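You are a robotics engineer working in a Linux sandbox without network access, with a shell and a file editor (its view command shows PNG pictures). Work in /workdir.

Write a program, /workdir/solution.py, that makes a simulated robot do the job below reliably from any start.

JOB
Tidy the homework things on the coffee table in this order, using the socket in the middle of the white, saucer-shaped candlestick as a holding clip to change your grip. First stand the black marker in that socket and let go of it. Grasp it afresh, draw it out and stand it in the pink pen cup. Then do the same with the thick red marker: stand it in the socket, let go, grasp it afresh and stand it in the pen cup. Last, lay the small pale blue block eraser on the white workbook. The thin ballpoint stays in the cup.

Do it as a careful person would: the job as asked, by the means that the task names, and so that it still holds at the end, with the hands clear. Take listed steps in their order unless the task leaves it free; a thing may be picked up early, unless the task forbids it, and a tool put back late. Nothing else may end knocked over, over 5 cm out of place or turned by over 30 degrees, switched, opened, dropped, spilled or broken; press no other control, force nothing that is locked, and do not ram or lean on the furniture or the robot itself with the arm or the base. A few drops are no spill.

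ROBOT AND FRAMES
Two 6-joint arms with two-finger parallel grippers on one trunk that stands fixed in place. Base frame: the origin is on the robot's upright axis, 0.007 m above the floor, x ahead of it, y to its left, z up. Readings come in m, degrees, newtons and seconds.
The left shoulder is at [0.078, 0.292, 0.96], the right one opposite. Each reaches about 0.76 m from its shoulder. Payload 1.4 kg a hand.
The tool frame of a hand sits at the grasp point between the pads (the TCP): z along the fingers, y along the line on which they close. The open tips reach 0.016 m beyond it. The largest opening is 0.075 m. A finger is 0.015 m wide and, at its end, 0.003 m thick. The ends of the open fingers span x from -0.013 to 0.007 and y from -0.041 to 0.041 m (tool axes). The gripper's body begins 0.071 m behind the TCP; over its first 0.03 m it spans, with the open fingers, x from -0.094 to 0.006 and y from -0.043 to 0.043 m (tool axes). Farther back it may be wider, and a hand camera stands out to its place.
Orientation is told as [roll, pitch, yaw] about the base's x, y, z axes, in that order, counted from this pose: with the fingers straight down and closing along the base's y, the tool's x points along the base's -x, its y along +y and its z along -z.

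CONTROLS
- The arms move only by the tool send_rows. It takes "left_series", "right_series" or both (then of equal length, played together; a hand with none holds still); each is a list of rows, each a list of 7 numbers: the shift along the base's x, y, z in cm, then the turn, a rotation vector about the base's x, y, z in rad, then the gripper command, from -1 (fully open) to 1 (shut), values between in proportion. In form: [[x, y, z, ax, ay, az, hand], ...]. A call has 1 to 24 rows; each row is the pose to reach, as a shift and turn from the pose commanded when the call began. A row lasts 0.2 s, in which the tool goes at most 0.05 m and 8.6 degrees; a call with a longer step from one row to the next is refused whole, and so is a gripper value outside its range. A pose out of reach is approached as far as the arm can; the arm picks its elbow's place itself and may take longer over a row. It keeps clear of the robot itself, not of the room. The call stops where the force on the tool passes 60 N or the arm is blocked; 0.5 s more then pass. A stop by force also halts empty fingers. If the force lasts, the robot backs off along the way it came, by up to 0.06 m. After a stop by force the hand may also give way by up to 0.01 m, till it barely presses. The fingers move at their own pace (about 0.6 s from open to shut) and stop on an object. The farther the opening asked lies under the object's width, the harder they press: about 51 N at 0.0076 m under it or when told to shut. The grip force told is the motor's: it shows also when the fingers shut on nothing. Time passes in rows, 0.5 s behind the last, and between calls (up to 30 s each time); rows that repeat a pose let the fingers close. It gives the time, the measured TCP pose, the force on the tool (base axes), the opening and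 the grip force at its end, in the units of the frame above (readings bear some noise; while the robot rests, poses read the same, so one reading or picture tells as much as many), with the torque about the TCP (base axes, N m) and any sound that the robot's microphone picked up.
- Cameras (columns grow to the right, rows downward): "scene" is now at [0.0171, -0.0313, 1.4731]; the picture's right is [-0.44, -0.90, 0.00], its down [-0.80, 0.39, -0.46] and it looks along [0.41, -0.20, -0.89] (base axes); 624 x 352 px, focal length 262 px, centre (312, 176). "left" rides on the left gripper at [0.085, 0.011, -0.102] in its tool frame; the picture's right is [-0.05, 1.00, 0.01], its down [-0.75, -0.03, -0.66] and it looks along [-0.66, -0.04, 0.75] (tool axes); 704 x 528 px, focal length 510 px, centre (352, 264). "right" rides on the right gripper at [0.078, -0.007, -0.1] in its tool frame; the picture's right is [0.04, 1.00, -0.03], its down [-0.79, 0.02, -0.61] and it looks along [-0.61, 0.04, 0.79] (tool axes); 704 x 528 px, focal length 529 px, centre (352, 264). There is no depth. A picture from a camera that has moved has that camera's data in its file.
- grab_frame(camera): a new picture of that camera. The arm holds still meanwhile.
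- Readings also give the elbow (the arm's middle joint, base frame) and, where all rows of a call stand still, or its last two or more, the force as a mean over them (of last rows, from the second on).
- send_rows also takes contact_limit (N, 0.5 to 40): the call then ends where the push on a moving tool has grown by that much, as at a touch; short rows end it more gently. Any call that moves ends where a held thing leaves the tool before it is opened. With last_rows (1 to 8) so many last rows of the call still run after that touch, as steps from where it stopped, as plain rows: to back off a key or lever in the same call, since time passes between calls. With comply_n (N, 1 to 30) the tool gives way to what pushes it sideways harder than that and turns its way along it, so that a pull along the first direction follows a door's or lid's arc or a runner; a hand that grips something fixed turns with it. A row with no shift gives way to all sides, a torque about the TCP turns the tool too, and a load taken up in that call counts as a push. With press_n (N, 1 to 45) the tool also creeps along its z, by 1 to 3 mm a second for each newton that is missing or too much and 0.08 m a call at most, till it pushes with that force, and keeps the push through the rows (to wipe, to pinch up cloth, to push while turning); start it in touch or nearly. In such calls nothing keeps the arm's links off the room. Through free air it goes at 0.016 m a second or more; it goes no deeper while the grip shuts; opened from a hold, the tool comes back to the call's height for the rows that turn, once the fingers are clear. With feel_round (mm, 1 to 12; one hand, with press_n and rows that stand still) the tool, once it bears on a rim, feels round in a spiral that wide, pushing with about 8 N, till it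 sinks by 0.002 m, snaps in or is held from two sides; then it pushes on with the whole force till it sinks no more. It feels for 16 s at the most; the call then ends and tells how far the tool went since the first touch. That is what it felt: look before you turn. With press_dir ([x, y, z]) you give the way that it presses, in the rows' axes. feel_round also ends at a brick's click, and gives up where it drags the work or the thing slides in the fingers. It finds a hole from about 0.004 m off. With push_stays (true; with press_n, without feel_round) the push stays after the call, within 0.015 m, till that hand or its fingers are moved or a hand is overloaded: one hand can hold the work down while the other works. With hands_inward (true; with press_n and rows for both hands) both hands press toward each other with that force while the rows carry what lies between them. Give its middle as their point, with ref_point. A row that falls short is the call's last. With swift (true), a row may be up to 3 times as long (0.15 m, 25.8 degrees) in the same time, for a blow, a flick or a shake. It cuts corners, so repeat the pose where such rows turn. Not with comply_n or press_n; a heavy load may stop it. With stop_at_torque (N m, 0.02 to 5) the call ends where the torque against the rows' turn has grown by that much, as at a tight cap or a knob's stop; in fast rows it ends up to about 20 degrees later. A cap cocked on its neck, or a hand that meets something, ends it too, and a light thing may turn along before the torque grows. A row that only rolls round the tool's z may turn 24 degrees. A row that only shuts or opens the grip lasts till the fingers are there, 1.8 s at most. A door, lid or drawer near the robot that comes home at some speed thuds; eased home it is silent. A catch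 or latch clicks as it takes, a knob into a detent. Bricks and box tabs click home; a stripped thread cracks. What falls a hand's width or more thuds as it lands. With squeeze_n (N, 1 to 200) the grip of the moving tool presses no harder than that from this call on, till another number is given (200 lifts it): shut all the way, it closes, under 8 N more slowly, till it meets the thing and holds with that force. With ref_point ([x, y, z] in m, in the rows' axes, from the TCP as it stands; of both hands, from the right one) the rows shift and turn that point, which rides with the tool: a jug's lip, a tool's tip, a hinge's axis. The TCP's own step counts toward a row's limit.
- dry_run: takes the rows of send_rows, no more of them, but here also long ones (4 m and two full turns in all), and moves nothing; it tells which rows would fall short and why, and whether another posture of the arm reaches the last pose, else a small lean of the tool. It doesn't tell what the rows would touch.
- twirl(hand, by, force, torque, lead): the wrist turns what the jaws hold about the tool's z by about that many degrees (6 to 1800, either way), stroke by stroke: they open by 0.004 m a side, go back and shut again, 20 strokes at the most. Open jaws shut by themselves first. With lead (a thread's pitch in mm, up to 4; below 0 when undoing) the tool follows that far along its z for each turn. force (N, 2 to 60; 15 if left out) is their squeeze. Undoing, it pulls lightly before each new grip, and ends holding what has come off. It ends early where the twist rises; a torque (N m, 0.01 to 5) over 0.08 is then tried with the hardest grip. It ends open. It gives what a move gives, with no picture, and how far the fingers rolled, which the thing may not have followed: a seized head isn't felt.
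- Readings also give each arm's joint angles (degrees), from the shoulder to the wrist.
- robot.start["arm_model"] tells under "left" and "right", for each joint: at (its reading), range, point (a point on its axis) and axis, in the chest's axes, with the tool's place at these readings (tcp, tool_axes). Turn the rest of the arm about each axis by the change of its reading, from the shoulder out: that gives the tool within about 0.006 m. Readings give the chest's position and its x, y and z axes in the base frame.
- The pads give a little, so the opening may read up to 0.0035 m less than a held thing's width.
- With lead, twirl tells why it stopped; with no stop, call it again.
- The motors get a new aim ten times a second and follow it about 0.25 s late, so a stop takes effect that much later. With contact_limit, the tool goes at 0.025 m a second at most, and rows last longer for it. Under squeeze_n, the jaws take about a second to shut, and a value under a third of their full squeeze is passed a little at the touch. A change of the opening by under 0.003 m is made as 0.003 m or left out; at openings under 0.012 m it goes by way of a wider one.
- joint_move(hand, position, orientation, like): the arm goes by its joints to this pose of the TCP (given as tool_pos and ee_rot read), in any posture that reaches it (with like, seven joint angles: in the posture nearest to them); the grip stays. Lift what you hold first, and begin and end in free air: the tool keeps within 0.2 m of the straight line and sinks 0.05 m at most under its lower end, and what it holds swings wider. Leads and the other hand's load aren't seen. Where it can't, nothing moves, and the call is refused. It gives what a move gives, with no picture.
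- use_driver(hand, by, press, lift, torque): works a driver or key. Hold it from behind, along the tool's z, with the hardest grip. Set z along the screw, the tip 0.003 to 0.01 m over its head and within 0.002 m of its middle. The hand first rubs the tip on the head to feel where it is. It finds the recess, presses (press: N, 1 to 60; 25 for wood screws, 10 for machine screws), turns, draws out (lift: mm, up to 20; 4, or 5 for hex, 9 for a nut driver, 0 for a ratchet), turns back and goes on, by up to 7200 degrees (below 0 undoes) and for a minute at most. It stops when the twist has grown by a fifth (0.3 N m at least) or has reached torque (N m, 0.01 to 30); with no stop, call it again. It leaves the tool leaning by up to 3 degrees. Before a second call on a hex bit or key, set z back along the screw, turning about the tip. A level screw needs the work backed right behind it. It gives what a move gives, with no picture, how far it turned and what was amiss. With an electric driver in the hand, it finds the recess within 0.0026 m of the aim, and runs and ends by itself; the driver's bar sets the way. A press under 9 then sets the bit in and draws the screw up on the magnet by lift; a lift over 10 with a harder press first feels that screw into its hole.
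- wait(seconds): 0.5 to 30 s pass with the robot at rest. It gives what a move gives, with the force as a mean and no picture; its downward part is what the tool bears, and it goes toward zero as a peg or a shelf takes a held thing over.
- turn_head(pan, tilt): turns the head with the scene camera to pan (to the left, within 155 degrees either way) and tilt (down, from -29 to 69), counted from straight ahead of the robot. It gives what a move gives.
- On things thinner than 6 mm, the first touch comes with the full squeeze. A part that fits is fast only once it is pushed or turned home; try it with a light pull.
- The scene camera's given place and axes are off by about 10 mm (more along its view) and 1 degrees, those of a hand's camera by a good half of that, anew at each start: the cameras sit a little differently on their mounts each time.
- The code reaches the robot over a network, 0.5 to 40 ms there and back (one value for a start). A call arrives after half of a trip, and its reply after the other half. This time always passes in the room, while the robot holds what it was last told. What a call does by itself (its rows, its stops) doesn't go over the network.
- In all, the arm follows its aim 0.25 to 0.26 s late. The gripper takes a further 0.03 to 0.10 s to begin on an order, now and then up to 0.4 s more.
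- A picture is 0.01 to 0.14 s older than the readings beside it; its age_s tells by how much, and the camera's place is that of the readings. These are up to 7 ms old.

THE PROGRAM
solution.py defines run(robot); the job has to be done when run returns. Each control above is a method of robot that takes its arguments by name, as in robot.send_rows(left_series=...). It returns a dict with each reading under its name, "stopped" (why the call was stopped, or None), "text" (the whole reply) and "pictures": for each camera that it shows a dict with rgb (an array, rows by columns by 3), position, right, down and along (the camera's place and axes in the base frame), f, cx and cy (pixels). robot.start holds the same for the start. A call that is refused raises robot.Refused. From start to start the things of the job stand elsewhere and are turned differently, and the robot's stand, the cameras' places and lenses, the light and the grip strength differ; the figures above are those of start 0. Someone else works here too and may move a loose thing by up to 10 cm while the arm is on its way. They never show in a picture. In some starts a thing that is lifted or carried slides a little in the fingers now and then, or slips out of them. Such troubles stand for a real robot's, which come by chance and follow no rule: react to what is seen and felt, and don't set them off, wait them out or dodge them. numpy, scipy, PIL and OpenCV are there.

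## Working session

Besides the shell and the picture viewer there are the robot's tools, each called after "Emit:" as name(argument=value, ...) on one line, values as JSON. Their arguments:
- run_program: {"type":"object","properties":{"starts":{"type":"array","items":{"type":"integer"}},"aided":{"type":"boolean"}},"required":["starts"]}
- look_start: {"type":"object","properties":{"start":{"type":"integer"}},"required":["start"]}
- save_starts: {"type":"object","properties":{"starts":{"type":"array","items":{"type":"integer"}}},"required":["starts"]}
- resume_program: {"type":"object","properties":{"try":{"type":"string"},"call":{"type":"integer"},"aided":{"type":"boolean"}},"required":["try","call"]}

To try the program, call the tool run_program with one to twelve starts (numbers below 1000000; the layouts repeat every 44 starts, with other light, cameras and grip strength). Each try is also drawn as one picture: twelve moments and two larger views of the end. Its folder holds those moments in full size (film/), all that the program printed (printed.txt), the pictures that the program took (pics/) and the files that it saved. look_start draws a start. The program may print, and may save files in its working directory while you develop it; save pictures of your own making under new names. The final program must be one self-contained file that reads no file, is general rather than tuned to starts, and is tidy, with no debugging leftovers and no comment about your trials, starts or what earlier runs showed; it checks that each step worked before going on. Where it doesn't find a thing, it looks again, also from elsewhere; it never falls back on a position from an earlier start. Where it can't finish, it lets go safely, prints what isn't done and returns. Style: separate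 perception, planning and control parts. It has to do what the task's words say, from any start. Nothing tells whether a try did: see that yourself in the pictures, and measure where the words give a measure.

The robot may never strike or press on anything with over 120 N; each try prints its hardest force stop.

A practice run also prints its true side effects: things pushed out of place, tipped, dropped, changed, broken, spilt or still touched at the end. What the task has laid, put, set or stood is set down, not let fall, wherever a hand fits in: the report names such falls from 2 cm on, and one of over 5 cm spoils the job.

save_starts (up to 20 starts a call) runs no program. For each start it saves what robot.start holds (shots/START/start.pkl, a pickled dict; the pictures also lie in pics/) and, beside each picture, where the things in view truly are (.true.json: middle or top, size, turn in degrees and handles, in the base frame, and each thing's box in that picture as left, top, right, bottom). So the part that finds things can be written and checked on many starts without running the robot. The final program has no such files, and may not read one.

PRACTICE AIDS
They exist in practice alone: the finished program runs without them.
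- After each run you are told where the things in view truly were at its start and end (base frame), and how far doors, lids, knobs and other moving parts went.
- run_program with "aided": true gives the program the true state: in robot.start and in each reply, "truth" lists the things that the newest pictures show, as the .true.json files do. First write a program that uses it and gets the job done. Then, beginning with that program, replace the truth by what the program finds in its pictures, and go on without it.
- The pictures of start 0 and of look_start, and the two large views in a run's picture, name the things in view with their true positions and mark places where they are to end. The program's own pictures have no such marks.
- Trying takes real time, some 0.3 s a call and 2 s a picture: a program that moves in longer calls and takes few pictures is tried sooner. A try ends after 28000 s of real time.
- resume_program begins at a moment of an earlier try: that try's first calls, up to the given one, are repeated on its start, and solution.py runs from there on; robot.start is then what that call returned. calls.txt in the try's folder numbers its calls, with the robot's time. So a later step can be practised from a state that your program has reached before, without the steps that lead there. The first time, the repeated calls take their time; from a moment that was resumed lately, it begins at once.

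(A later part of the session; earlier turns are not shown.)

Emit:
run_program(starts=[4611,4657,4702,4747,4792,4838,4883])

```text
start 4611: the program ran to its end; ended at 573 s after 335 calls; force stops 0; side effects: none; picture: runs/038_start4611/film.png
truly, at the start (base frame, m): marker middle [0.393, 0.025, 0.451], turned -96.0 degrees; white candlestick top [0.563, 0.238, 0.449], turned -6.0 degrees; marker middle [0.383, 0.049, 0.451], turned -96.0 degrees; eraser middle [0.383, 0.206, 0.457], turned -52.0 degrees; workbook middle [0.545, -0.263, 0.45], turned -3.0 degrees; ballpoint pen middle [0.561, 0.054, 0.53], turned 72.0 degrees; enamel candlestick middle [0.576, 0.237, 0.461], turned -6.0 degrees; pen cup middle [0.58, 0.049, 0.506], turned 73.0 degrees; coffee table middle [0.556, 0.098, 0.225], turned -98.0 degrees
truly, at the end (base frame, m): marker middle [0.582, 0.061, 0.555], turned -42.0 degrees; white candlestick top [0.565, 0.235, 0.449], turned -6.0 degrees; eraser middle [0.539, -0.265, 0.471], turned -134.0 degrees; workbook middle [0.546, -0.262, 0.45], turned -4.0 degrees; round speaker pairing button middle [0.199, -0.786, 0.484], slid to -0.0 (shut 0.0, open 0.002); round speaker power key middle [0.213, -0.817, 0.484], slid to -0.0 (shut 0.0, open 0.002)
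truly, parts that move: round speaker pairing button slides from 0 (shut) to 2 (open) mm: -0 at the start, -0 to -0 on the way, -0 at the end; round speaker power key slides from 0 (shut) to 2 (open) mm: -0 at the start, -0 to -0 on the way, -0 at the end

start 4657: the program ran to its end; ended at 624 s after 374 calls; force stops 0; side effects: pen cup tipped; cup pen1 was pushed out of place; pen cup was pushed out of place; picture: runs/038_start4657/film.png
truly, at the start (base frame, m): marker middle [0.379, -0.081, 0.462], turned -97.0 degrees; white candlestick top [0.568, 0.178, 0.46], turned -7.0 degrees; marker middle [0.383, -0.011, 0.462], turned -97.0 degrees; eraser middle [0.394, 0.125, 0.468], turned 43.0 degrees; workbook middle [0.524, -0.245, 0.462], turned 173.0 degrees; ballpoint pen middle [0.555, -0.009, 0.541], turned 99.0 degrees; enamel candlestick middle [0.58, 0.177, 0.472], turned -7.0 degrees; pen cup middle [0.574, -0.005, 0.517], turned 99.0 degrees; coffee table middle [0.559, 0.038, 0.231], turned -98.0 degrees
truly, at the end (base frame, m): marker middle [0.527, -0.045, 0.469], turned 72.0 degrees; white candlestick top [0.569, 0.178, 0.46], turned -7.0 degrees; pen cup top [0.414, -0.041, 0.498], turned -91.0 degrees; marker middle [0.556, 0.253, 0.48], turned 11.0 degrees; eraser middle [0.394, 0.125, 0.468], turned 43.0 degrees; workbook middle [0.524, -0.245, 0.462], turned 173.0 degrees
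Trying again: the red marker did not go down to the bottom of the cup.
Trying again: the red marker did not go down to the bottom of the cup.
Trying again: the red marker did not go down to the bottom of the cup.
Trying again: the left arm was held up on its way.
Trying again: the left arm was held up on its way.
Trying again: the left arm was held up on its way.
Trying again: the left arm was held up on its way.
Trying again: the left arm was held up on its way.
Trying again: the left arm was held up on its way.
Not done, as the red marker is not seen where it was: stand the red marker in the cup; lay the eraser on the workbook.

start 4702: the program ran to its end; ended at 520 s after 321 calls; force stops 0; side effects: none; picture: runs/038_start4702/film.png
truly, at the start (base frame, m): marker middle [0.273, 0.122, 0.449], turned -85.0 degrees; white candlestick top [0.406, 0.411, 0.447], turned 5.0 degrees; marker middle [0.263, 0.19, 0.449], turned -85.0 degrees; eraser middle [0.301, 0.33, 0.454], turned 116.0 degrees; workbook middle [0.553, 0.031, 0.449], turned -76.0 degrees; ballpoint pen middle [0.458, 0.255, 0.528], turned -86.0 degrees; pen cup middle [0.439, 0.253, 0.504], turned -85.0 degrees; enamel candlestick middle [0.418, 0.412, 0.459], turned 5.0 degrees; coffee table middle [0.425, 0.272, 0.22], turned -87.0 degrees; glass middle [0.563, 0.669, 0.507], turned -85.0 degrees
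truly, at the end (base frame, m): marker middle [0.464, 0.248, 0.548], turned 24.0 degrees; white candlestick top [0.425, 0.403, 0.447], turned 7.0 degrees; marker middle [0.439, 0.265, 0.538], turned 17.0 degrees; eraser middle [0.534, 0.065, 0.468], turned 75.0 degrees; workbook middle [0.553, 0.031, 0.449], turned -76.0 degrees; enamel candlestick middle [0.438, 0.405, 0.459], turned 7.0 degrees; ballpoint pen middle [0.458, 0.258, 0.528], turned -84.0 degrees; glass middle [0.563, 0.669, 0.507], turned -85.0 degrees; pen cup middle [0.439, 0.253, 0.504], turned -85.0 degrees
Trying again: the candlestick is not seen where it was.

start 4747: the program ran to its end; ended at 1008 s after 583 calls; force stops 0; side effects: none; picture: runs/038_start4747/film.png
truly, at the start (base frame, m): marker middle [0.44, -0.066, 0.433], turned -90.0 degrees; white candlestick top [0.581, 0.162, 0.431], turned 0.0 degrees; marker middle [0.437, -0.09, 0.433], turned -90.0 degrees; eraser middle [0.424, 0.009, 0.439], turned -19.0 degrees; workbook middle [0.608, -0.315, 0.433], turned -95.0 degrees; ballpoint pen middle [0.622, 0.003, 0.512], turned -90.0 degrees; pen cup middle [0.602, 0.002, 0.488], turned -90.0 degrees; enamel candlestick middle [0.593, 0.162, 0.443], turned 0.0 degrees; coffee table middle [0.59, 0.022, 0.214], turned -91.0 degrees
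truly, at the end (base frame, m): marker middle [0.588, 0.012, 0.531], turned 23.0 degrees; white candlestick top [0.584, 0.16, 0.431], turned 0.0 degrees; pen cup top [0.607, -0.003, 0.43], turned -89.0 degrees; marker middle [0.59, -0.021, 0.52], turned 150.0 degrees; eraser middle [0.614, -0.314, 0.453], turned -85.0 degrees; workbook middle [0.61, -0.315, 0.433], turned -94.0 degrees
Trying again: the black marker is not seen where it was.
Trying again: the black marker is not seen where it was.
Trying again: the pen cup is not seen where it was.
Trying again: the pen cup is not seen where it was.
Trying again: the red marker did not go down to the bottom of the cup.
Trying again: the pen cup is not seen where it was.
Trying again: the eraser is not seen where it was.

start 4792: the program ran to its end; ended at 546 s after 317 calls; force stops 0; side effects: none; picture: runs/038_start4792/film.png
truly, at the start (base frame, m): marker middle [0.27, -0.009, 0.442], turned -94.0 degrees; white candlestick top [0.429, 0.208, 0.44], turned -4.0 degrees; marker middle [0.265, -0.033, 0.442], turned -94.0 degrees; eraser middle [0.331, 0.048, 0.447], turned -88.0 degrees; workbook middle [0.398, -0.291, 0.441], turned 1.0 degrees; ballpoint pen middle [0.457, 0.046, 0.521], turned -95.0 degrees; pen cup middle [0.437, 0.047, 0.497], turned -94.0 degrees; enamel candlestick middle [0.441, 0.207, 0.452], turned -4.0 degrees; coffee table middle [0.427, 0.067, 0.221], turned -96.0 degrees; glass middle [0.616, 0.425, 0.499], turned -94.0 degrees
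truly, at the end (base frame, m): marker middle [0.436, 0.059, 0.546], turned 35.0 degrees; white candlestick top [0.426, 0.209, 0.44], turned -6.0 degrees; pen cup top [0.437, 0.047, 0.438], turned -94.0 degrees; marker middle [0.44, 0.02, 0.531], turned 17.0 degrees; eraser middle [0.401, -0.29, 0.461], turned -149.0 degrees; workbook middle [0.398, -0.291, 0.441], turned 1.0 degrees

start 4838: the program ran to its end; ended at 649 s after 375 calls; force stops 0; side effects: none; picture: runs/038_start4838/film.png
truly, at the start (base frame, m): marker middle [0.262, -0.211, 0.446], turned -94.0 degrees; white candlestick top [0.438, 0.055, 0.444], turned -4.0 degrees; marker middle [0.263, -0.142, 0.446], turned -94.0 degrees; eraser middle [0.367, -0.096, 0.451], turned -52.0 degrees; workbook middle [0.481, -0.451, 0.446], turned -35.0 degrees; ballpoint pen middle [0.463, -0.098, 0.525], turned -60.0 degrees; pen cup middle [0.447, -0.109, 0.501], turned -59.0 degrees; enamel candlestick middle [0.45, 0.054, 0.456], turned -4.0 degrees; coffee table middle [0.436, -0.085, 0.217], turned -96.0 degrees
truly, at the end (base frame, m): marker middle [0.432, -0.084, 0.549], turned -46.0 degrees; white candlestick top [0.44, 0.055, 0.444], turned -4.0 degrees; marker middle [0.449, -0.118, 0.535], turned 76.0 degrees; eraser middle [0.477, -0.453, 0.465], turned -85.0 degrees; workbook middle [0.481, -0.451, 0.446], turned -35.0 degrees

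start 4883: the program ran to its end; ended at 667 s after 388 calls; force stops 0; side effects: none; picture: runs/038_start4883/film.png
truly, at the start (base frame, m): marker middle [0.302, -0.089, 0.447], turned -88.0 degrees; white candlestick top [0.447, 0.194, 0.445], turned 2.0 degrees; marker middle [0.294, -0.02, 0.447], turned -88.0 degrees; eraser middle [0.294, 0.159, 0.453], turned 58.0 degrees; workbook middle [0.539, -0.294, 0.447], turned -74.0 degrees; ballpoint pen middle [0.469, 0.029, 0.526], turned 24.0 degrees; enamel candlestick middle [0.46, 0.195, 0.457], turned 2.0 degrees; pen cup middle [0.478, 0.012, 0.502], turned 24.0 degrees; coffee table middle [0.46, 0.055, 0.218], turned -90.0 degrees; glass middle [0.616, 0.446, 0.505], turned -88.0 degrees
truly, at the end (base frame, m): marker middle [0.488, 0.02, 0.551], turned 18.0 degrees; white candlestick top [0.446, 0.194, 0.445], turned 2.0 degrees; pen cup top [0.478, 0.012, 0.444], turned 24.0 degrees; eraser middle [0.538, -0.293, 0.467], turned -24.0 degrees; workbook middle [0.539, -0.294, 0.447], turned -74.0 degrees
Trying again: the black marker is not seen where it was.
```

View /workdir/runs/038_start4657/film.png

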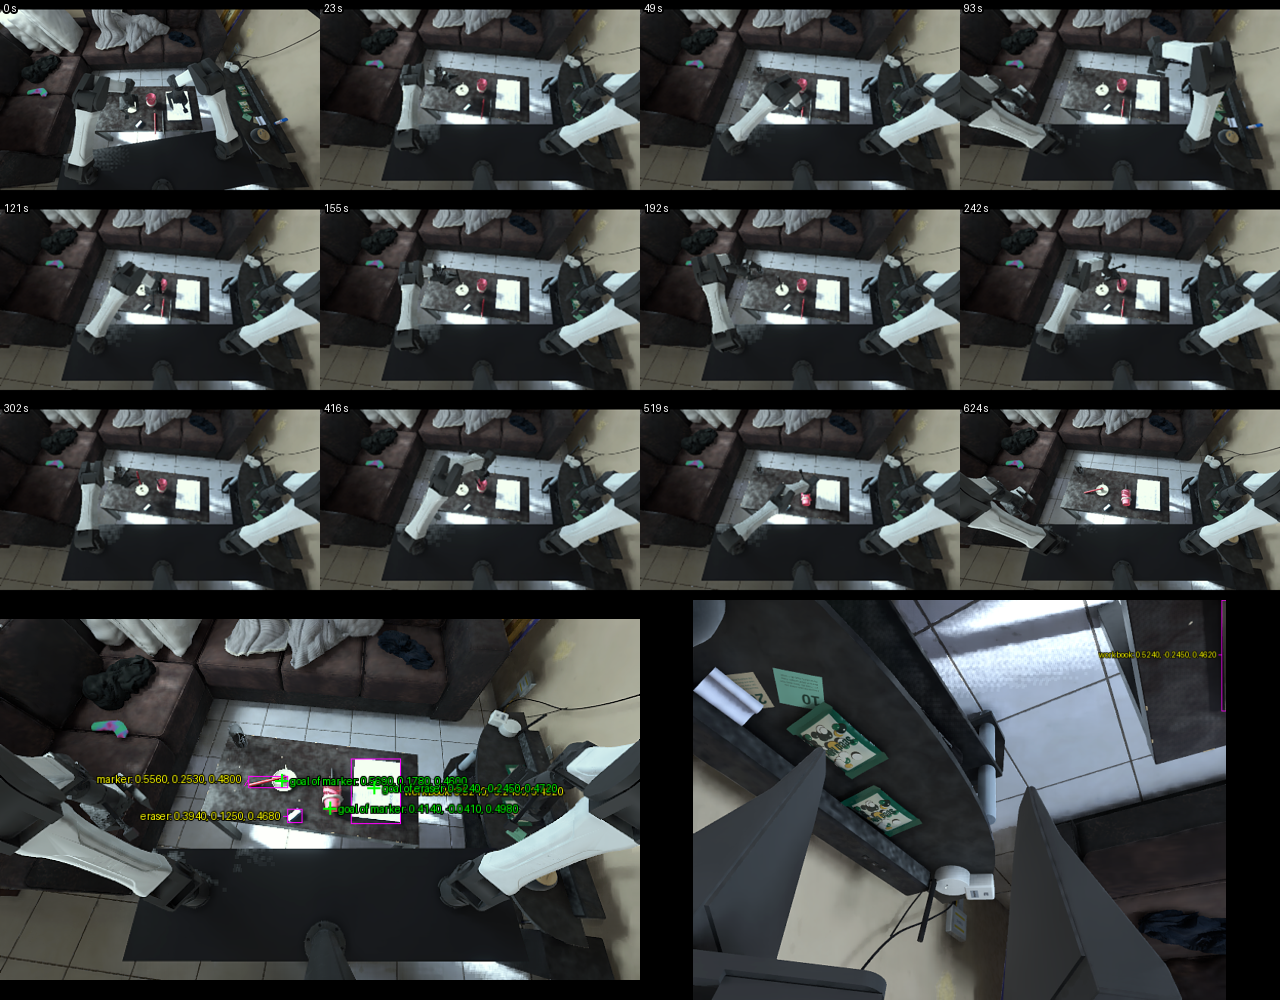

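```bash
cd /workdir && ls runs/038_start4657 runs/038_start4657/pics | head -150 && cat runs/038_start4657/printed.txt && wc -l runs/038_start4657/calls.txt && ls dev dev/parts && wc -l dev/parts/*
```

```text
runs/038_start4657:
calls.txt
film
film.png
pics
printed.txt
solution.py

runs/038_start4657/pics:
000_left.json
000_left.png
000_right.json
000_right.png
000_scene.json
000_scene.png
005_scene.json
005_scene.png
008_left.json
008_left.png
010_left.json
010_left.png
013_left.json
013_left.png
019_left.json
019_left.png
022_left.json
022_left.png
024_left.json
024_left.png
027_left.json
027_left.png
029_left.json
029_left.png
035_right.json
035_right.png
037_right.json
037_right.png
041_right.json
041_right.png
044_right.json
044_right.png
046_right.json
046_right.png
049_right.json
049_right.png
052_right.json
052_right.png
054_right.json
054_right.png
057_right.json
057_right.png
059_right.json
059_right.png
062_right.json
062_right.png
069_left.json
069_left.png
082_left.json
082_left.png
089_left.json
089_left.png
091_left.json
091_left.png
093_left.json
093_left.png
096_left.json
096_left.png
099_left.json
099_left.png
103_left.json
103_left.png
126_left.json
126_left.png
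128_left.json
128_left.png
130_left.json
130_left.png
132_left.json
132_left.png
135_left.json
135_left.png
137_left.json
137_left.png
150_left.json
150_left.png
181_left.json
181_left.png
183_left.json
183_left.png
185_left.json
185_left.png
188_left.json
188_left.png
199_left.json
199_left.png
206_left.json
206_left.png
208_left.json
208_left.png
210_left.json
210_left.png
213_left.json
213_left.png
216_left.json
216_left.png
219_left.json
219_left.png
242_left.json
242_left.png
244_left.json
244_left.png
246_left.json
246_left.png
248_left.json
248_left.png
251_left.json
251_left.png
253_left.json
253_left.png
266_left.json
266_left.png
287_left.json
287_left.png
289_left.json
289_left.png
292_left.json
292_left.png
295_left.json
295_left.png
316_left.json
316_left.png
318_left.json
318_left.png
321_left.json
321_left.png
326_left.json
326_left.png
364_left.json
364_left.png
366_left.json
366_left.png
369_left.json
369_left.png
371_left.json
371_left.png
374_left.json
374_left.png
377_left.json
377_left.png
412_left.json
Trying again: the red marker did not go down to the bottom of the cup.
Trying again: the red marker did not go down to the bottom of the cup.
Trying again: the red marker did not go down to the bottom of the cup.
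Trying again: the left arm was held up on its way.
Trying again: the left arm was held up on its way.
Trying again: the left arm was held up on its way.
Trying again: the left arm was held up on its way.
Trying again: the left arm was held up on its way.
Trying again: the left arm was held up on its way.
Not done, as the red marker is not seen where it was: stand the red marker in the cup; lay the eraser on the workbook.
374 runs/038_start4657/calls.txt
dev:
ba
ba.py
ba2.py
ba3.py
ba4.py
ba5.py
ba6.py
ba7.py
base.py
blk.py
box2.py
boxpose.py
build.sh
cols.pkl
data
devtail.py
dump.py
e1.py
e10.py
e11.py
e12.py
e13.py
e14.py
e15.py
e16.py
e17.py
e18.py
e19.py
e2.py
e20.py
e21.py
e22.py
e23.py
e24.py
e25.py
e26.py
e27.py
e28.py
e29.py
e3.py
e4.py
e5.py
e6.py
e7.py
e8.py
e9.py
ed.py
ev.py
feas.py
fin.py
final_v10.py
fr.py
fz.py
hv.py
inj1.py
inj2.py
ins.py
kin.py
lay.png
lib.py
lint.py
m.png
m0.png
m1.png
m2.png
mont.py
moves.py
o0
o1
o1.txt
ov.py
parts
parts_old
parts_v10
parts_v2
parts_v3
parts_v4
parts_v5
parts_v6
parts_v7
parts_v8
parts_v9
plot.py
pr1.py
pr2.py
pr3.py
probe.pkl
probe_tail.py
prof.py
reach.py
replay.py
s1.py
s2.py
s3.py
s4.py
s5.py
s6.py
sb.py
seq.py
sheet.py
short.py
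shp.py
st.py
steps.py
t13.py
t_balls.py
t_cal.py
t_dev.py
t_drift.py
t_e2.py
t_e3.py
t_er.py
t_err.py
t_ew.py
t_held.py
t_hole.py
t_jump.py
t_l2.py
t_l3.py
t_l4.py
t_lag.py
t_lag2.py
t_land.py
t_lie.py
t_mh.py
t_mh2.py
t_mh3.py
t_noise.py
t_pen.py
t_plan.py
t_post.py
t_post2.py
t_prof.py
t_prof2.py
t_re.py
t_scene.py
t_seq.py
t_shape.py
t_slip.py
t_sock.py
t_stand.py
t_tr.py
t_wb.py
t_wb0.py
t_wb2.py
t_wb3.py
t_wb4.py
t_wb5.py
t_wb6.py
t_wb7.py
t_wb8.py
t_x.py
tab.py
take.py
tp.py
tp0.txt
tp0n.txt
tp1.txt
tp1n.txt
tr.sh
truth.py
v.py
v0.pkl
v_0.pkl
v_16.pkl
v_2.pkl
v_23.pkl
w.py
w_0.pkl
w_16.pkl
w_2.pkl
w_23.pkl
z.py

dev/parts:
p1_geometry.py
p2_fit.py
p2b_pens.py
p3_world.py
p4_plan.py
p5_control.py
p6_job.py
   210 dev/parts/p1_geometry.py
   539 dev/parts/p2_fit.py
   128 dev/parts/p2b_pens.py
   259 dev/parts/p3_world.py
   403 dev/parts/p4_plan.py
   187 dev/parts/p5_control.py
   562 dev/parts/p6_job.py
  2288 total
```

```bash
cd /workdir/dev && cat parts/p6_job.py
```

```text
# ======================================================================================
# The job
# ======================================================================================

GOOD_PLAN = 0.004
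# Where to feel for the socket: (distance, degrees from the way that the fingers point).
FEELING_ROUND = [(0, 0), (0, 0), (0.006, 180), (0.006, 0), (0.012, 180), (0.006, 120), (0.006, -120),
                 (0.006, 60), (0.006, -60), (0.012, 0)]


class Scout:
    """Looks about with the head and the hands, and keeps the world up to date."""

    def __init__(self, robot, arms, world):
        self.robot, self.arms, self.world = robot, arms, world

    def travel(self, arm, joints):
        """Take an arm to these joints by a clear way, with the other arm parked."""
        if norm(arm.other.joints() - parked(arm.other.side)) > 0.3 and norm(joints - parked(arm.side)) > 0.3:
            self.travel(arm.other, parked(arm.other.side))
        space = Space(arm, self.world, other_stays=True)
        for _ in range(4):
            waypoints, clearance = space.route(arm.joints(), joints)
            if clearance > min(0, space.clearance(arm.joints())) - 0.003:
                return arm.follow(waypoints)
        raise Setback(f'the {arm.side} arm has no clear way')

    def go(self, arm, pose):
        self.travel(arm, arm.joints_for(pose))

    def rise(self, arm):
        """Lift a hand straight out from among the things."""
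        lifts = np.arange(0, 0.19, 0.02)
        poses = shift(times(lifts, Z)) @ arm.pose()
        joints = arm.joints_for(poses)
        merit = np.minimum(Space(arm, self.world).clearance(joints), 0.035)
        if arm.load:
            merit += 0.01 * np.minimum(lifts, 0.06)
        best = np.where(arm.linkage().margin(joints) > -0.002, merit, -1).argmax()
        if best:
            arm.glide(poses[best])

    def park(self):
        for arm in sorted(self.arms.values(), key=lambda arm: -arm.pose()[2, 3]):
            if norm(arm.joints() - parked(arm.side)) > 0.3:
                self.travel(arm, parked(arm.side))

    def scene_view(self, toward=None):
        if toward is not None:
            self.robot.turn_head(pan=float(np.arctan2(toward[1], toward[0]) / DEG), tilt=66)
        view = SceneView(self.robot.grab_frame(camera='scene')['pictures']['scene'], self.world.scene_mount)
        stand = [(STAND_EDGE_X, -0.4), (STAND_EDGE_X, 0.4), (-0.1, 0.4), (-0.1, -0.4)]
        view.hide(view.project(np.c_[stand, [STAND_Z] * 4]), margin=1)
        for arm in self.arms.values():
            links = [origin(f) for f in arm.linkage().frames(arm.joints())]
            for link, radius in zip(zip(links, links[1:]), (0.04, 0.04, 0.04, 0.035)):
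                distance = norm(np.mean(link, 0) - origin(view.camera()))
                view.hide(view.project(np.array(link)), margin=int(radius / distance * view.focal))
        return view

    def survey(self):
        """Find the things roughly with the head camera, beginning with the cup."""
        world = self.world
        self.park()
        for pan in (0, -40, 40, -80, 80):
            view = self.scene_view(heading(pan * DEG))
            cup = world.detect(view, CUP, 0.5 * heading(pan * DEG), 0.45)
            candlestick = cup and world.detect(view, CANDLESTICK, cup.position(), 0.3, least=0.4)
            if candlestick:
                break
        else:
            raise Setback('the pen cup and the candlestick are not in sight')
        others = [world.detect(view, kind, cup.position(), radius, least=0.55)
                  for kind, radius in ((WORKBOOK, 0.48), (ERASER, 0.33), (RED, 0.3))]
        for found in filter(None, [cup, candlestick, *others]):
            world.sighted(found, view, same_within=0)
        world.refine()
        self.calibrate(self.nearest_arm(world.things[CANDLESTICK].position()))
        world.supported += [world.things[kind].position() for kind in (CUP, CANDLESTICK)]
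        return True

    def glance(self, kind):
        """Where the head camera sees a thing, if it does."""
        world = self.world
        if kind is BLACK:
            return None
        if not any(arm.load for arm in self.arms.values()):
            self.park()
        view = self.scene_view(world.last_place[CUP])
        found = world.detect(view, kind, world.last_place[CUP], 0.5, least=0.45)
        return found and found.position()

    def nearest_arm(self, point):
        """The arm to look at a point with: one that is at work anyway, unless it is much farther."""
        def effort(arm):
            busy = norm(arm.joints() - parked(arm.side)) > 0.3
            return (norm((point - origin(arm.linkage().root)) * LEVEL)
                    - 0.1 * arm.calibration.done - 0.08 * busy - bool(arm.load))

        return min(self.arms.values(), key=effort)

    def calibrate(self, arm):
        """Learn an arm's errors from views of its fingers, the candlestick and the cup."""
        if arm.calibration.done:
            return
        world, views = self.world, []
        before = world.things[CANDLESTICK].position()
        arm.open()
        for joints in plan_calibration(arm, world, 6):
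            self.travel(arm, joints)
            views.append(arm.look())
        world.sightings += fit_fingers(views)
        seen = 0
        for view in views:
            view.hide_hand()
            for kind in (CANDLESTICK, CUP):
                found = world.detect(view, kind, world.things[kind].position(), 0.09, UNSURE_LIFTS)
                seen += bool(found) and world.sighted(found, view, same_within=np.inf) < 0.15
        world.refine()
        world.shift_pens(world.things[CANDLESTICK].position() - before)
        if seen < 6:
            raise Setback(f'the {arm.side} camera did not see the candlestick and the cup')
        arm.calibration.done = True

    def look_at(self, points, **wishes):
        arm = self.nearest_arm(points.mean(0))
        self.calibrate(arm)
        self.travel(arm, plan_view(arm, self.world, points, **wishes))
        return arm.look()

    def check(self, view, kind, centre=None, radius=0.12, same_within=0.01):
        """Look for a resting thing in a picture; gives how far it is from its believed place."""
        world = self.world
        detect = world.detect_pen if isinstance(kind, Pen) else world.detect
        found = detect(view, kind, world.things[kind].position() if centre is None else centre, radius)
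        if not found:
            return np.nan
        gap = world.sighted(found, view, same_within)
        world.refine()
        return gap

    def areas(self, kind):
        """Where to search for a thing, the likeliest place first."""
        places = self.world.last_place
        yield places.get(kind, places.get(RED if kind is BLACK else None))
        yield self.glance(kind)
        back = np.arctan2(-places[CUP][1], -places[CUP][0])
        for angle in (25, -25, 80, -80, 150, -150):
            yield places[CUP] + 0.21 * heading(back + angle * DEG)

    def search(self, kind, area):
        """Look over a part of the table for a resting thing; gives the view."""
        area = np.r_[area[:2], self.world.table.height()]
        view = self.look_at(area + disc(0.15, 0.045), distances=(0.35, 0.52))
        self.check(view, kind, area, 0.2)
        return view

    def confirm(self, kind, views):
        """Look at a thing where it is believed to be, till pictures from two sides agree on its place."""
        gap = np.inf
        while gap >= 0.012 and len(views) < 4:
            views.append(self.look_at(outskirts(self.world.things[kind]), unlike=views[-1:],
                                      distances=(0.22, 0.42 + 0.12 * (kind is WORKBOOK))))
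            gap = self.check(views[-1], kind)
        neighbour = kind is BLACK and self.world.things.get(RED)
        if neighbour and Outline(neighbour, views[-1]).visible.mean() > 0.6:
            self.check(views[-1], RED)
        return gap < 0.012

    def see_on_paper(self):
        """Look from several sides whether the eraser lies where it was laid."""
        views = []
        for _ in range(3):
            views.append(self.look_at(outskirts(self.world.things[ERASER]), tilts=(18, 40), unlike=views))
            if self.world.shows_on_paper(views[-1]):
                return True
        return False

    def find(self, kind):
        """Look for a resting thing where it is believed to be, then elsewhere."""
        world = self.world
        areas, area = (area for area in self.areas(kind) if area is not None), None
        while True:
            with contextlib.suppress(OutOfSight):
                views = [] if area is None else [self.search(kind, area)]
                if kind in world.things and self.confirm(kind, views):
                    world.supported.append(world.things[kind].position())
                    return True
            if kind not in (CUP, CANDLESTICK):
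                world.things.pop(kind, None)
            area = next(areas, None)
            if area is None:
                return False

    def require(self, kind):
        """Find a thing anew; of the cup, also how the pens lean in it."""
        if not self.find(kind):
            raise Setback(f'the {kind.name} is not to be found')
        if kind is CUP:
            self.find_standing(BALLPOINT, CUP)

    def find_standing(self, pen, holder):
        """Look from several sides at how the pens lean in a holder; tells whether this one is there."""
        world = self.world
        points = lathe((0.05, 0.01), (0.04, 0.12), (0.05, 0.2))[::3]
        tilts = (6, 26) if holder is CUP else (24, 45)
        views = []
        for _ in range(4):
            views.append(self.look_at(world.things[holder].position() + points, distances=(0.27, 0.4),
                                      tilts=tilts, unlike=views))
            if self.check(views[-1], holder) > 0.01:
                del views[:-1]
            if len(views) > 1 and pen in world.sight_standing(views, pen, holder):
                return True
        return False

    def locate(self, pen, holders):
        """In which of these holders a marker stands (None: it lies on the table)."""
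        world = self.world
        believed, known = world.holder_of(pen), world.things.get(pen)
        for holder in sorted(holders, key=lambda holder: holder is not believed):
            if self.find_standing(pen, holder) if holder else self.find(pen):
                return holder
            world.things.pop(pen, None)
        if believed is not CUP:
            raise Setback(f'the {pen.name} is not to be found')
        print(f'The {pen.name} was let go in the cup and is nowhere else, but is not plainly seen there.')
        known.carrier, world.things[pen] = world.things[CUP], known
        return CUP


class Insertion:
    """Brings the lower end of a held marker into the socket, by sight and then by touch."""

    def __init__(self, arm, world):
        self.arm, self.world = arm, world
        self.stance = plan_socket_stance(arm, world)
        self.socket, self.grasped = world.things[CANDLESTICK], arm.load
        self.socket_seen, self.views, self.depths = False, [], []

    def above(self, height, offset=0.0):
        """The tool's pose with the marker's end this high over the socket's floor."""
        return shift(self.socket.position() + offset) @ self.stance @ shift(height * Z) @ self.arm.load.grip()

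    def outward(self, degrees):
        """A level direction, counted from the way that the fingers point."""
        return heading(degrees * DEG + np.arctan2(*axis(self.above(0), 2)[1::-1]))

    def look(self, radius):
        """Measure socket and marker anew; once seen, the socket is looked for within this radius."""
        view = self.arm.look()
        found = self.world.detect_socket(view, self.socket, radius if self.socket_seen else 0.016)
        if found:
            self.socket, self.socket_seen = found, True
        if not self.depths:
            self.views.append(view)
            self.arm.load = measure_held(self.grasped, self.views)

    def sinks_at(self, offset):
        """Lower the marker this far from where the socket is seen; tells whether it gets past the rim."""
        arm, depths = self.arm, self.depths
        way, mouth = -axis(self.stance, 2), SOCKET_TOP - SOCKET_FLOOR
        rim = -min([-mouth, *depths])
        if depths:
            arm.glide(shift(-(depths[-1] + rim + 0.025) * way) @ arm.pose())
        arm.descend_to(self.above(rim + 0.015, offset))
        self.look(0.008 if depths else 0.003)
        arm.descend_to(self.above(rim + 0.008, offset))
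        depth = arm.touch_down(self.above(mouth, offset), 0.012, way) - mouth
        depths.append(depth if depth < np.inf else arm.touch_down(self.above(0, offset), 0.022, way))
        if depths[-1] == np.inf:
            raise Setback(f'the {arm.load.kind.name} did not meet the candlestick')
        return depths[-1] > np.clip(min(depths) + 0.018, -0.018, -0.009)

    def hole_at(self, distance, degrees):
        """An end that isn't seen may also sink beside the socket; only the hole has a rim beyond it."""
        here, beyond = times([distance, distance + 0.013], self.outward(degrees))
        if not distance or self.arm.load.end_clearness > 0.5:
            return self.sinks_at(here)
        return self.sinks_at(here) and not self.sinks_at(beyond) and self.sinks_at(here)

    def find_hole(self):
        return any(itertools.starmap(self.hole_at, FEELING_ROUND))


class Hands:
    """Takes things up and puts them down."""

    def __init__(self, arms, world, scout):
        self.arms, self.world, self.scout = arms, world, scout
        self.doubted = {}

    def expect(self, seen, kind):
        """Break off for a new look at a thing that isn't seen, unless such a look found it unmoved."""
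        position = self.world.things[kind].position()
        if not seen and norm(position - self.doubted.get(kind, np.inf)) > 0.012:
            self.doubted[kind] = position
            raise Setback(f'the {kind.name} is not seen where it was')

    def pick(self, arm, kind, grip):
        """Take a resting thing off the table."""
        world, scout = self.world, self.scout
        opening = pick_opening(world, kind, grip)
        scout.calibrate(arm)
        scout.go(arm, shift(0.06 * Z) @ footing(world.things[kind]) @ grip)
        if kind is ERASER:
            self.expect(scout.check(arm.look(), kind, radius=0.025, same_within=0.02) < 0.02, kind)
        else:
            self.expect(world.track_pen(arm.look(), kind), kind)
        arm.open(opening)
        goal = footing(world.things[kind]) @ grip
        arm.misses.append(goal)
        arm.approach(goal, -Z, (0.04, 0.027, 0.01))
        beyond = -0.001 if kind is ERASER else 0.008
        depth = min(arm.touch_down(goal, beyond), beyond)
        if depth < -0.009:
            raise Setback(f'the fingers did not get down beside the {kind.name}')
        pose = shift(-depth * Z) @ world.things[kind].pose()
        if kind is not ERASER:
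            world.things[kind].guess = shift(-depth * Z) @ world.things[kind].guess
            self.expect(world.track_pen(arm.look(), kind), kind)
        arm.grasp(kind, pose)
        arm.misses.clear()
        del world.things[kind]
        arm.glide(shift(0.05 * Z) @ arm.pose())

    def lay(self, arm, spot, grip):
        """Set the load down on a footing and let go."""
        kind = arm.load.kind
        arm.approach(spot @ grip, -Z, [0.03])
        arm.touch_down(spot @ grip, beyond=0.025)
        arm.open(arm.opening + 0.018)
        self.world.put(kind, spot)
        self.world.last_place[kind] = origin(spot)
        arm.glide(shift(0.06 * Z) @ arm.pose())
        arm.open()

    def fetch(self, kind, grips):
        """Take a thing in one of these grips; if none is in reach, only lay it where one will be."""
        merit, arm, grip = plan_pick(self.arms, self.world, kind, grips)
        relay = plan_relay(self.arms, self.world, kind, grips) if merit < GOOD_PLAN else [-1]
        if max(merit, relay[0]) < -0.02:
            raise Setback(f'the {kind.name} cannot be reached')
        if merit > relay[0] - 0.002:
            self.pick(arm, kind, grip)
            return arm
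        _, arm, first_grip, spot, grip = relay
        self.pick(arm, kind, first_grip)
        self.scout.go(arm, shift(0.05 * Z) @ spot @ grip)
        self.lay(arm, spot, grip)
        return None

    def let_stand(self, arm, holder, opening):
        """Let go of a marker whose lower end is down in a holder, and draw the hand back."""
        world, pen = self.world, arm.load.kind
        stance = shift(-world.things[holder].position()) @ arm.pose() @ inverse(arm.load.grip())
        arm.open(opening)
        world.put(holder, footing(world.things[holder]))
        world.things[pen] = world.standing(pen, holder, origin(stance), axis(stance, 2))
        world.last_place[pen] = world.things[holder].position()
        arm.glide(shift(0.025 * Z) @ arm.pose() @ shift(-0.05 * Z))
        self.scout.rise(arm)
        arm.open()

    def stand_in_socket(self, arm):
        """Look at a held marker against several grounds, then lower it into the socket and let go."""
        insertion = Insertion(arm, self.world)
        asides = insertion.above(0.1, 0.05 * heading(np.arange(6) * 60 * DEG))
        for pose in asides[np.argsort(-Space(arm, self.world).ease(asides, enough=0.05))[:3]]:
            self.scout.go(arm, pose)
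            insertion.look(0.016)
        self.scout.go(arm, insertion.above(0.1))
        insertion.look(0.008)
        arm.descend_to(insertion.above(0.065, 0.008 * insertion.outward(0)))
        insertion.look(0.003)
        self.expect(insertion.socket_seen, CANDLESTICK)
        if not insertion.find_hole():
            raise Setback(f'the {arm.load.kind.name} did not go into the socket')
        self.let_stand(arm, CANDLESTICK, FULLY_OPEN)

    def regrasp(self, pen):
        """Grasp the marker in the socket afresh and draw it out."""
        world, scout = self.world, self.scout
        merit, arm, grip = plan_regrasp(self.arms, world, pen)
        if merit < -0.015:
            raise Setback(f'the {pen.name} cannot be taken from the socket to the cup')
        scout.calibrate(arm)
        scout.go(arm, lower_end(world.things[pen]) @ grip @ shift(-0.06 * Z))
        view = arm.look()
        holder_shows = Outline(world.things[CANDLESTICK], view).visible.mean() > 0.4
        if holder_shows:
            self.expect(scout.check(view, CANDLESTICK) < 0.01, CANDLESTICK)
        self.expect(world.track_pen(view, pen) or holder_shows, pen)
        arm.open(0.045)
        foot = lower_end(world.things[pen])
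        arm.approach(foot @ grip, axis(foot @ grip, 2), (0.035, 0.012, 0))
        arm.grasp(pen, world.things[pen].pose())
        del world.things[pen]
        world.put(CANDLESTICK, footing(world.things[CANDLESTICK]))
        pivot = world.things[CANDLESTICK].position() + 0.02 * Z
        upright = shift(pivot) @ swing(axis(foot, 2), Z) @ shift(-pivot) @ arm.pose()
        arm.glide(shift(0.008 * Z) @ upright, pace=0.3)
        arm.approach(shift(0.06 * Z) @ upright, Z, (0.045, 0.03, 0))
        return arm

    def stand_in_cup(self, arm):
        world, scout, pen = self.world, self.scout, arm.load.kind
        stance = plan_cup_stance(arm, world)

        def above(height):
            return shift(world.things[CUP].position()) @ stance @ shift(height * Z) @ arm.load.grip()

        scout.go(arm, above(CUP_HOVER))
        view = arm.look()
        arm.load = measure_held(arm.load, [view])
        if Outline(world.things[CUP], view).visible.mean() < 0.4:
            view = scout.scene_view()
        self.expect(scout.check(view, CUP, radius=0.05) < 0.015, CUP)
        arm.descend_to(above(CUP_TOP + 0.005))
        if not -0.014 < arm.touch_down(above(0), 0.025, -axis(stance, 2)) < np.inf:
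            raise Setback(f'the {pen.name} did not go down to the bottom of the cup')
        self.let_stand(arm, CUP, 0.035)

    def lay_on_workbook(self, arm):
        world, scout = self.world, self.scout
        spots, dislike = workbook_spots(world)
        _, spot, grip = plan_laying(arm, world, spots, dislike, without=[WORKBOOK])
        scout.go(arm, shift(0.06 * Z) @ spot @ grip)
        self.expect(scout.check(scout.scene_view(), WORKBOOK, radius=0.04) < 0.02, WORKBOOK)
        self.lay(arm, spot, grip)

    def put_down(self, arm):
        """Get rid of a load safely: on a free spot, else in the socket, else right beneath."""
        spots, room = free_spots(self.world, arm.load.kind, 600)
        merit, spot, grip = plan_laying(arm, self.world, spots, np.maximum(0.025 - room, 0))
        try:
            if merit < -0.002 and arm.load.kind is not ERASER:
                self.stand_in_socket(arm)
            else:
                self.scout.go(arm, shift(0.05 * Z) @ spot @ grip)
                self.lay(arm, spot, grip)
        except Setback:
            if arm.load:
                arm.touch_down(arm.pose(), beyond=0.2)
                arm.open()

    def recover(self):
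        """After a setback, get both hands free and clear."""
        for arm in self.arms.values():
            self.scout.rise(arm)
            if arm.load:
                self.put_down(arm)
                self.scout.rise(arm)
            if arm.lost:
                self.world.last_place.update([arm.lost])
                arm.lost = None
            arm.open()


class Job:
    """Looks at how far each part of the job has got, and takes the next step from there."""

    def __init__(self, robot):
        self.arms = {side: Arm(robot, side) for side in SIDES}
        self.arms['left'].other, self.arms['right'].other = self.arms['right'], self.arms['left']
        self.world = World()
        self.scout = Scout(robot, self.arms, self.world)
        self.hands = Hands(self.arms, self.world, self.scout)
        self.stood_in_socket = set()

    def persist(self, advance, setbacks=7):
        """Advance a part of the job till it is seen to be done."""
        troubled = False
        for _ in range(20):
            try:
                if troubled:
                    self.hands.recover()
                troubled, done = False, advance()
                self.hands.doubted.clear()
                if done:
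                    return
            except Setback as setback:
                troubled, setbacks = True, setbacks - 1
                if not setbacks:
                    raise
                print(f'Trying again: {setback}.')
        raise Setback('too many attempts')

    def deliver(self, arm, put, target, attempts=4):
        """Put a load in its place, looking at that place again after a failure."""
        for left in reversed(range(attempts)):
            try:
                return put(arm)
            except Setback as setback:
                if not left or not arm.load:
                    raise
                print(f'Trying again: {setback}.')
                self.scout.rise(arm)
                self.scout.require(target)

    def look_over_table(self):
        for kind in (ERASER, RED, WORKBOOK):
            self.scout.find(kind)
        self.scout.find_standing(BALLPOINT, CUP)
        return True

    def advance_marker(self, pen):
        scout, hands = self.scout, self.hands
        holder = scout.locate(pen, [CANDLESTICK] + [CUP] * (pen in self.stood_in_socket) + [None])
        if holder is CANDLESTICK:
            self.stood_in_socket.add(pen)
            scout.require(CUP)
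            self.deliver(hands.regrasp(pen), hands.stand_in_cup, CUP)
        elif holder is None:
            arm = hands.fetch(pen, grips_for_socket(self.arms, self.world, pen))
            if arm:
                self.deliver(arm, hands.stand_in_socket, CANDLESTICK)
        return holder is CUP

    def advance_eraser(self):
        scout, hands, world = self.scout, self.hands, self.world

        def laid():
            return ERASER in world.things and world.on_workbook(world.things[ERASER].corners())

        scout.require(WORKBOOK)
        if not (laid() and scout.see_on_paper()):
            scout.require(ERASER)
        if laid():
            return True
        arm = hands.fetch(ERASER, grips_for_workbook(self.arms, world))
        if arm:
            self.deliver(arm, hands.lay_on_workbook, WORKBOOK)
        return False

    def withdraw(self):
        self.hands.recover()
        self.scout.park()
        return True

    def run(self):
        parts = {'find the table': self.scout.survey,
                 'look over the things': self.look_over_table,
                 'stand the black marker in the cup': lambda: self.advance_marker(BLACK),
                 'stand the red marker in the cup': lambda: self.advance_marker(RED),
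                 'lay the eraser on the workbook': self.advance_eraser}
        try:
            for name in list(parts):
                self.persist(parts[name])
                del parts[name]
        except Setback as setback:
            print(f'Not done, as {setback}:', '; '.join(parts) + '.')
        try:
            self.persist(self.withdraw, setbacks=4)
        except Setback as setback:
            print(f'The hands are not drawn back, as {setback}.')


def run(robot):
    Job(robot).run()
```

```bash
cd /workdir/dev && cat parts/p5_control.py; cat seq.py; cat build.sh
```

```text
# ======================================================================================
# Control
# ======================================================================================

class Setback(Exception):
    """A step did not go as planned; the job looks again and decides what to do."""


class OutOfSight(Setback):
    """A place cannot be looked at."""


class Arm:
    """Moves one arm in true coordinates, allowing for its calibration and its joints' friction."""

    FRICTION_LAG = np.array([0.19, 0.72, 0.22, 0.25, 0.36, 0.26]) * DEG + BACKLASH
    GENTLE_SQUEEZE, FULL_SQUEEZE = 15, 200  # newtons

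    def __init__(self, robot, side):
        self.robot, self.side, self.calibration = robot, side, Calibration(side)
        self.other = self.load = self.lost = None
        self.grip, self.misses = -1.0, []
        self.told_joints, self.backlash, self.lag = np.zeros((3, 6))
        self.note(robot.start)
        self.look(robot.start['pictures'].get(side))

    def note(self, reply):
        rotation = Rotation.from_euler('xyz', reply[self.side + '_ee_rot'], degrees=True)
        told = frame(rotation.as_matrix(), reply[self.side + '_tool_pos']) @ FINGERS_DOWN
        before, self.told_joints = self.told_joints, self.calibration.nominal.joints(told)
        self.backlash = np.clip(self.backlash + before - self.told_joints, -BACKLASH, BACKLASH)
        self.opening = reply[self.side + '_gripper_width']

    def linkage(self):
        return self.calibration.linkage()

    def offset(self, told):
        """How far the joints truly are from these readings, apart from their backlash."""
        calibration = self.calibration
        return calibration.joint_error.value + self.view.slack.value + calibration.nominal.droop(told)

    def readings_for(self, joints):
        return joints - self.offset(joints - self.offset(joints))

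    def joints(self):
        return self.told_joints + self.offset(self.told_joints) + self.backlash

    def joints_for(self, poses):
        return self.linkage().joints(poses)

    def pose(self):
        return self.linkage().tool(self.joints())

    def mount(self):
        return self.view.mount()

    def look(self, picture=None):
        picture = picture or self.robot.grab_frame(camera=self.side)['pictures'][self.side]
        self.view = HandView(picture, self.calibration, self.told_joints, self.backlash, self.opening)
        return self.masked(self.view) if self.calibration.done else self.view

    def masked(self, view):
        view.hide_hand()
        if self.load:
            view.hide(Outline(self.load, view).pixels, margin=3)
        return view

    def blank_view(self):
        """The latest view with only the hand, as it is now, masked: for planning the next."""
        view = copy.copy(self.view)
        view.opening = self.opening
        return self.masked(view)

    def send(self, changes, **options):
        """Play rows, each given as a shift and a rotation vector from where the call begins."""
        rows = [[*map(float, np.r_[100 * moved, turned]), self.grip] for moved, turned in changes]
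        try:
            reply = self.robot.send_rows(**{self.side + '_series': rows}, **options)
        except self.robot.Refused as refusal:
            raise Setback(f'a move was refused: {refusal}') from refusal
        self.note(reply)
        if self.load and self.opening < 0.006:
            self.lost, self.load = (self.load.kind, origin(self.pose() @ self.load.local())), None
            raise Setback(f'the {self.lost[0].name} slipped out of the fingers')
        if reply['stopped']:
            raise Setback(f"the {self.side} arm stopped: {reply['stopped']}")

    def follow(self, waypoints, pace=1.0):
        """Go through joint waypoints; the command leads each joint by its friction lag."""
        corners = self.readings_for(np.vstack([self.joints(), waypoints]))
        fine = np.linspace(corners[:-1], corners[1:], 40, axis=1).reshape(-1, 6)
        poses = self.calibration.nominal.tool(fine)
        steps = inverse(poses[:-1]) @ poses[1:]
        rows = np.r_[0, np.cumsum(np.maximum(norm(origin(steps)) / 0.025, norm(turn_of(steps)) / (5 * DEG)))]
        eased = np.interp(np.linspace(0, 1, int(rows[-1] / pace) + 3), [0, 0.2, 0.8, 1], [0, 0.13, 0.87, 1])
        path = np.transpose([np.interp(eased * rows[-1], rows, column) for column in fine.T])
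        commands = [path[0] + self.lag]
        for before, q in zip(path, path[1:]):
            self.lag = np.clip(self.lag + 12 * (q - before), -self.FRICTION_LAG, self.FRICTION_LAG)
            commands.append(q + self.lag)
        commands.append(commands[-1])
        for first in range(0, len(commands) - 1, 24):
            part = self.calibration.nominal.tool(commands[first:first + 25])
            self.play(part)
            if norm(origin(part[-1] - self.calibration.nominal.tool(self.told_joints))) > 0.035:
                self.play(part[::-1])
                raise Setback(f'the {self.side} arm was held up on its way')

    def play(self, poses):
        """Command these poses in turn; the first stands for the present command."""
        self.send(zip(origin(poses[1:] - poses[0]), turn_of(poses[1:] @ inverse(poses[0]))))

    def glide(self, goal, pace=0.5):
        """Go in a straight line."""
        start = self.pose()
        part = np.linspace(0, 1, 7)[1:]
        poses = turn(times(part, turn_of(goal @ inverse(start)))) @ start
        poses[:, :3, 3] = origin(start) + times(part, origin(goal) - origin(start))
        self.follow(self.joints_for(poses), pace)

    def approach(self, goal, way, gaps):
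        """Go to a pose by stops at these distances before it; no joint that bears weight reverses."""
        for gap in gaps:
            if dot(origin(goal) - origin(self.pose()), way) > gap + 0.001:
                self.glide(shift(-gap * way) @ goal)

    def descend_to(self, goal):
        """Come to a pose from above, as the arm does most exactly."""
        if self.joints_for(goal)[1] < self.joints()[1] + 0.7 * DEG:
            self.glide(shift(0.03 * Z) @ goal)
        self.approach(goal, -Z, [0.006])
        if self.pose()[2, 3] > goal[2, 3] + 0.024:
            raise Setback(f'the {self.side} hand met something on its way down')
        self.glide(goal)

    def inch(self, offset):
        """A short step that the joints' friction has already been taken up for."""
        joints = np.linspace(self.joints(), self.joints_for(shift(offset) @ self.pose()), 3)
        self.play(self.calibration.nominal.tool(self.readings_for(joints)))

    def touch_down(self, goal, beyond, way=-Z):
        """Go on till the tool or its load is borne; gives how far beyond the goal that was."""
        def depth():
            return dot(origin(self.pose()) - origin(goal), way)

        self.glide(shift(0.002 * way) @ self.pose())
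        pressed, touches = 0.0, 0
        while depth() < beyond:
            before = depth()
            step = 0.003 if pressed > 0.002 else np.clip(0.3 * abs(before), 0.003, 0.009)
            astray = origin(self.pose()) - origin(goal) - before * way
            self.inch(step * way - np.clip(0.4 * astray, -0.001, 0.001))
            pressed = max(0.0, min(pressed, 0.0022) + step - (depth() - before) - 0.0003)
            touches = touches + 1 if pressed > 0.003 and step < 0.004 else 0
            if touches >= (2 if before < -0.02 else 1):  # so early, a joint may merely have stuck
                reached = depth()
                if not self.load:
                    self.inch(-pressed * way)
                return min(reached, beyond)
        return np.inf

    def open(self, opening=FULLY_OPEN):
        self.load = None
        if abs(opening - self.opening) > 0.002 or self.grip == 1:
            self.grip = float(max(-1, 1 - 2 * opening / FULLY_OPEN))
            self.send([(0 * Z, 0 * Z)] * 3)

    def grasp(self, kind, pose):
        """Shut the fingers on a thing at this pose, gently at first, and note how it sits between them."""
        before, self.grip = self.opening, 1.0
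        try:
            for squeeze in (self.GENTLE_SQUEEZE, self.FULL_SQUEEZE):
                self.send([(0 * Z, 0 * Z)] * 3, squeeze_n=squeeze)
            held = inverse(self.pose()) @ pose
            width = kind.extent()[abs(held[1, :3]).argmax()]
            if not width - 0.007 < self.opening < width + 0.006:
                raise Setback(f'the fingers did not shut on the {kind.name}')
        except Setback:
            self.open(before)
            raise
        if isinstance(kind, Pen):
            along = unit(axis(held, 2) * [1, 0, 1])
            middle = origin(swing(axis(held, 2), along) @ held) * [1, 0, 1]
            held = frame(np.transpose([np.cross(Y, along), Y, along]), middle)
        self.load = Held(kind, held)
import os,sys,glob
d=glob.glob('/workdir/runs/%s_start%s'%tuple(sys.argv[1].split('_')))[0]
L=[l.split() for l in open(d+'/calls.txt')]
pics=sorted(p for p in os.listdir(d+'/pics') if p.endswith('.png'))
if len(sys.argv)>2:
    from PIL import Image
    ns=[p for n in sys.argv[2:] for p in pics if p.startswith('%03d_'%int(n))]
    w=2 if len(ns)<=4 else 3; s=(704,528) if len(ns)<=2 else (528,396)
    im=Image.new('RGB',(s[0]*w,s[1]*((len(ns)+w-1)//w)))
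    for i,n in enumerate(ns): im.paste(Image.open(d+'/pics/'+n).resize(s),((i%w)*s[0],(i//w)*s[1]))
    im.save('/workdir/dev/m.png'); sys.exit()
k=3;out=[];t0=0
for l in L:
    t=float(l[1])
    if l[3]=='grab_frame':
        out.append('[%s %s]'%(l[0],pics[k][:5])); k+=1
    else: out.append('.' if t-t0<1.05 else '%.0f'%(t-t0))
    t0=t
print(''.join(out))
#!/bin/sh
cd /workdir/dev; cat parts/p*.py > ../solution.py; [ "$1" = final ] || cat devtail.py >> ../solution.py; python3 -c "exec(open('../solution.py').read())"
```

```bash
cd /workdir && sed -n 225,330p runs/038_start4657/calls.txt | cut -c1-170; ls runs/038_start4657/pics | grep png | sed -n 60,140p | tr '\n' ' '
```

```text
225 370.3 s send_rows
226 371.6 s send_rows
227 373.1 s send_rows
228 376.2 s send_rows
229 376.3 s grab_frame
230 377.9 s send_rows
231 379.0 s send_rows
232 380.2 s send_rows
233 381.1 s send_rows
234 382.0 s send_rows
235 382.9 s send_rows
236 383.9 s send_rows
237 384.8 s send_rows
238 385.7 s send_rows
239 386.6 s send_rows
240 387.6 s send_rows
241 388.5 s send_rows
242 389.4 s send_rows
243 390.4 s send_rows
244 391.3 s send_rows
245 392.2 s send_rows
246 393.1 s send_rows
247 396.4 s send_rows
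248 398.8 s send_rows
249 398.8 s grab_frame
250 402.5 s send_rows
251 402.5 s grab_frame
252 408.2 s send_rows
253 412.3 s send_rows
254 412.3 s grab_frame
255 415.9 s send_rows
256 415.9 s grab_frame
257 417.9 s send_rows
258 419.0 s send_rows
259 420.1 s send_rows
260 421.0 s send_rows
261 422.0 s send_rows
262 422.9 s send_rows
263 423.8 s send_rows
264 424.8 s send_rows
265 425.7 s send_rows
266 426.6 s send_rows
267 427.5 s send_rows
268 428.5 s send_rows
269 429.4 s send_rows
270 430.3 s send_rows
271 431.2 s send_rows
272 432.2 s send_rows
273 433.2 s send_rows
274 436.7 s send_rows
275 438.5 s send_rows
276 438.5 s grab_frame
277 441.0 s send_rows
278 441.0 s grab_frame
279 446.7 s send_rows
280 451.4 s send_rows
281 451.4 s grab_frame
282 458.9 s send_rows
283 464.2 s send_rows
284 464.9 s send_rows
285 464.9 s grab_frame
286 466.8 s send_rows
287 467.9 s send_rows
288 469.1 s send_rows
289 470.0 s send_rows
290 471.0 s send_rows
291 472.0 s send_rows
292 472.9 s send_rows
293 473.8 s send_rows
294 474.7 s send_rows
295 475.7 s send_rows
296 476.6 s send_rows
297 477.5 s send_rows
298 478.4 s send_rows
299 479.4 s send_rows
300 480.3 s send_rows
301 481.2 s send_rows
302 482.1 s send_rows
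303 483.1 s send_rows
304 484.0 s send_rows
305 486.3 s send_rows
306 489.9 s send_rows
307 493.2 s send_rows
308 496.5 s send_rows
309 500.0 s send_rows
310 503.6 s send_rows
311 507.2 s send_rows
312 510.7 s send_rows
313 514.6 s send_rows
314 518.5 s send_rows
315 522.5 s send_rows
316 526.4 s send_rows
317 530.3 s send_rows
318 535.9 s send_rows
319 541.2 s send_rows
320 543.3 s send_rows
321 543.4 s grab_frame
322 545.3 s send_rows
323 545.3 s grab_frame
324 547.8 s send_rows
325 547.9 s grab_frame
326 550.3 s send_rows
327 550.3 s grab_frame
328 553.4 s send_rows
329 554.5 s send_rows
330 554.5 s grab_frame
295_left.png 316_left.png 318_left.png 321_left.png 326_left.png 364_left.png 366_left.png 369_left.png 371_left.png 374_left.png 377_left.png 412_left.png 414_left.png 418_left.png 
```

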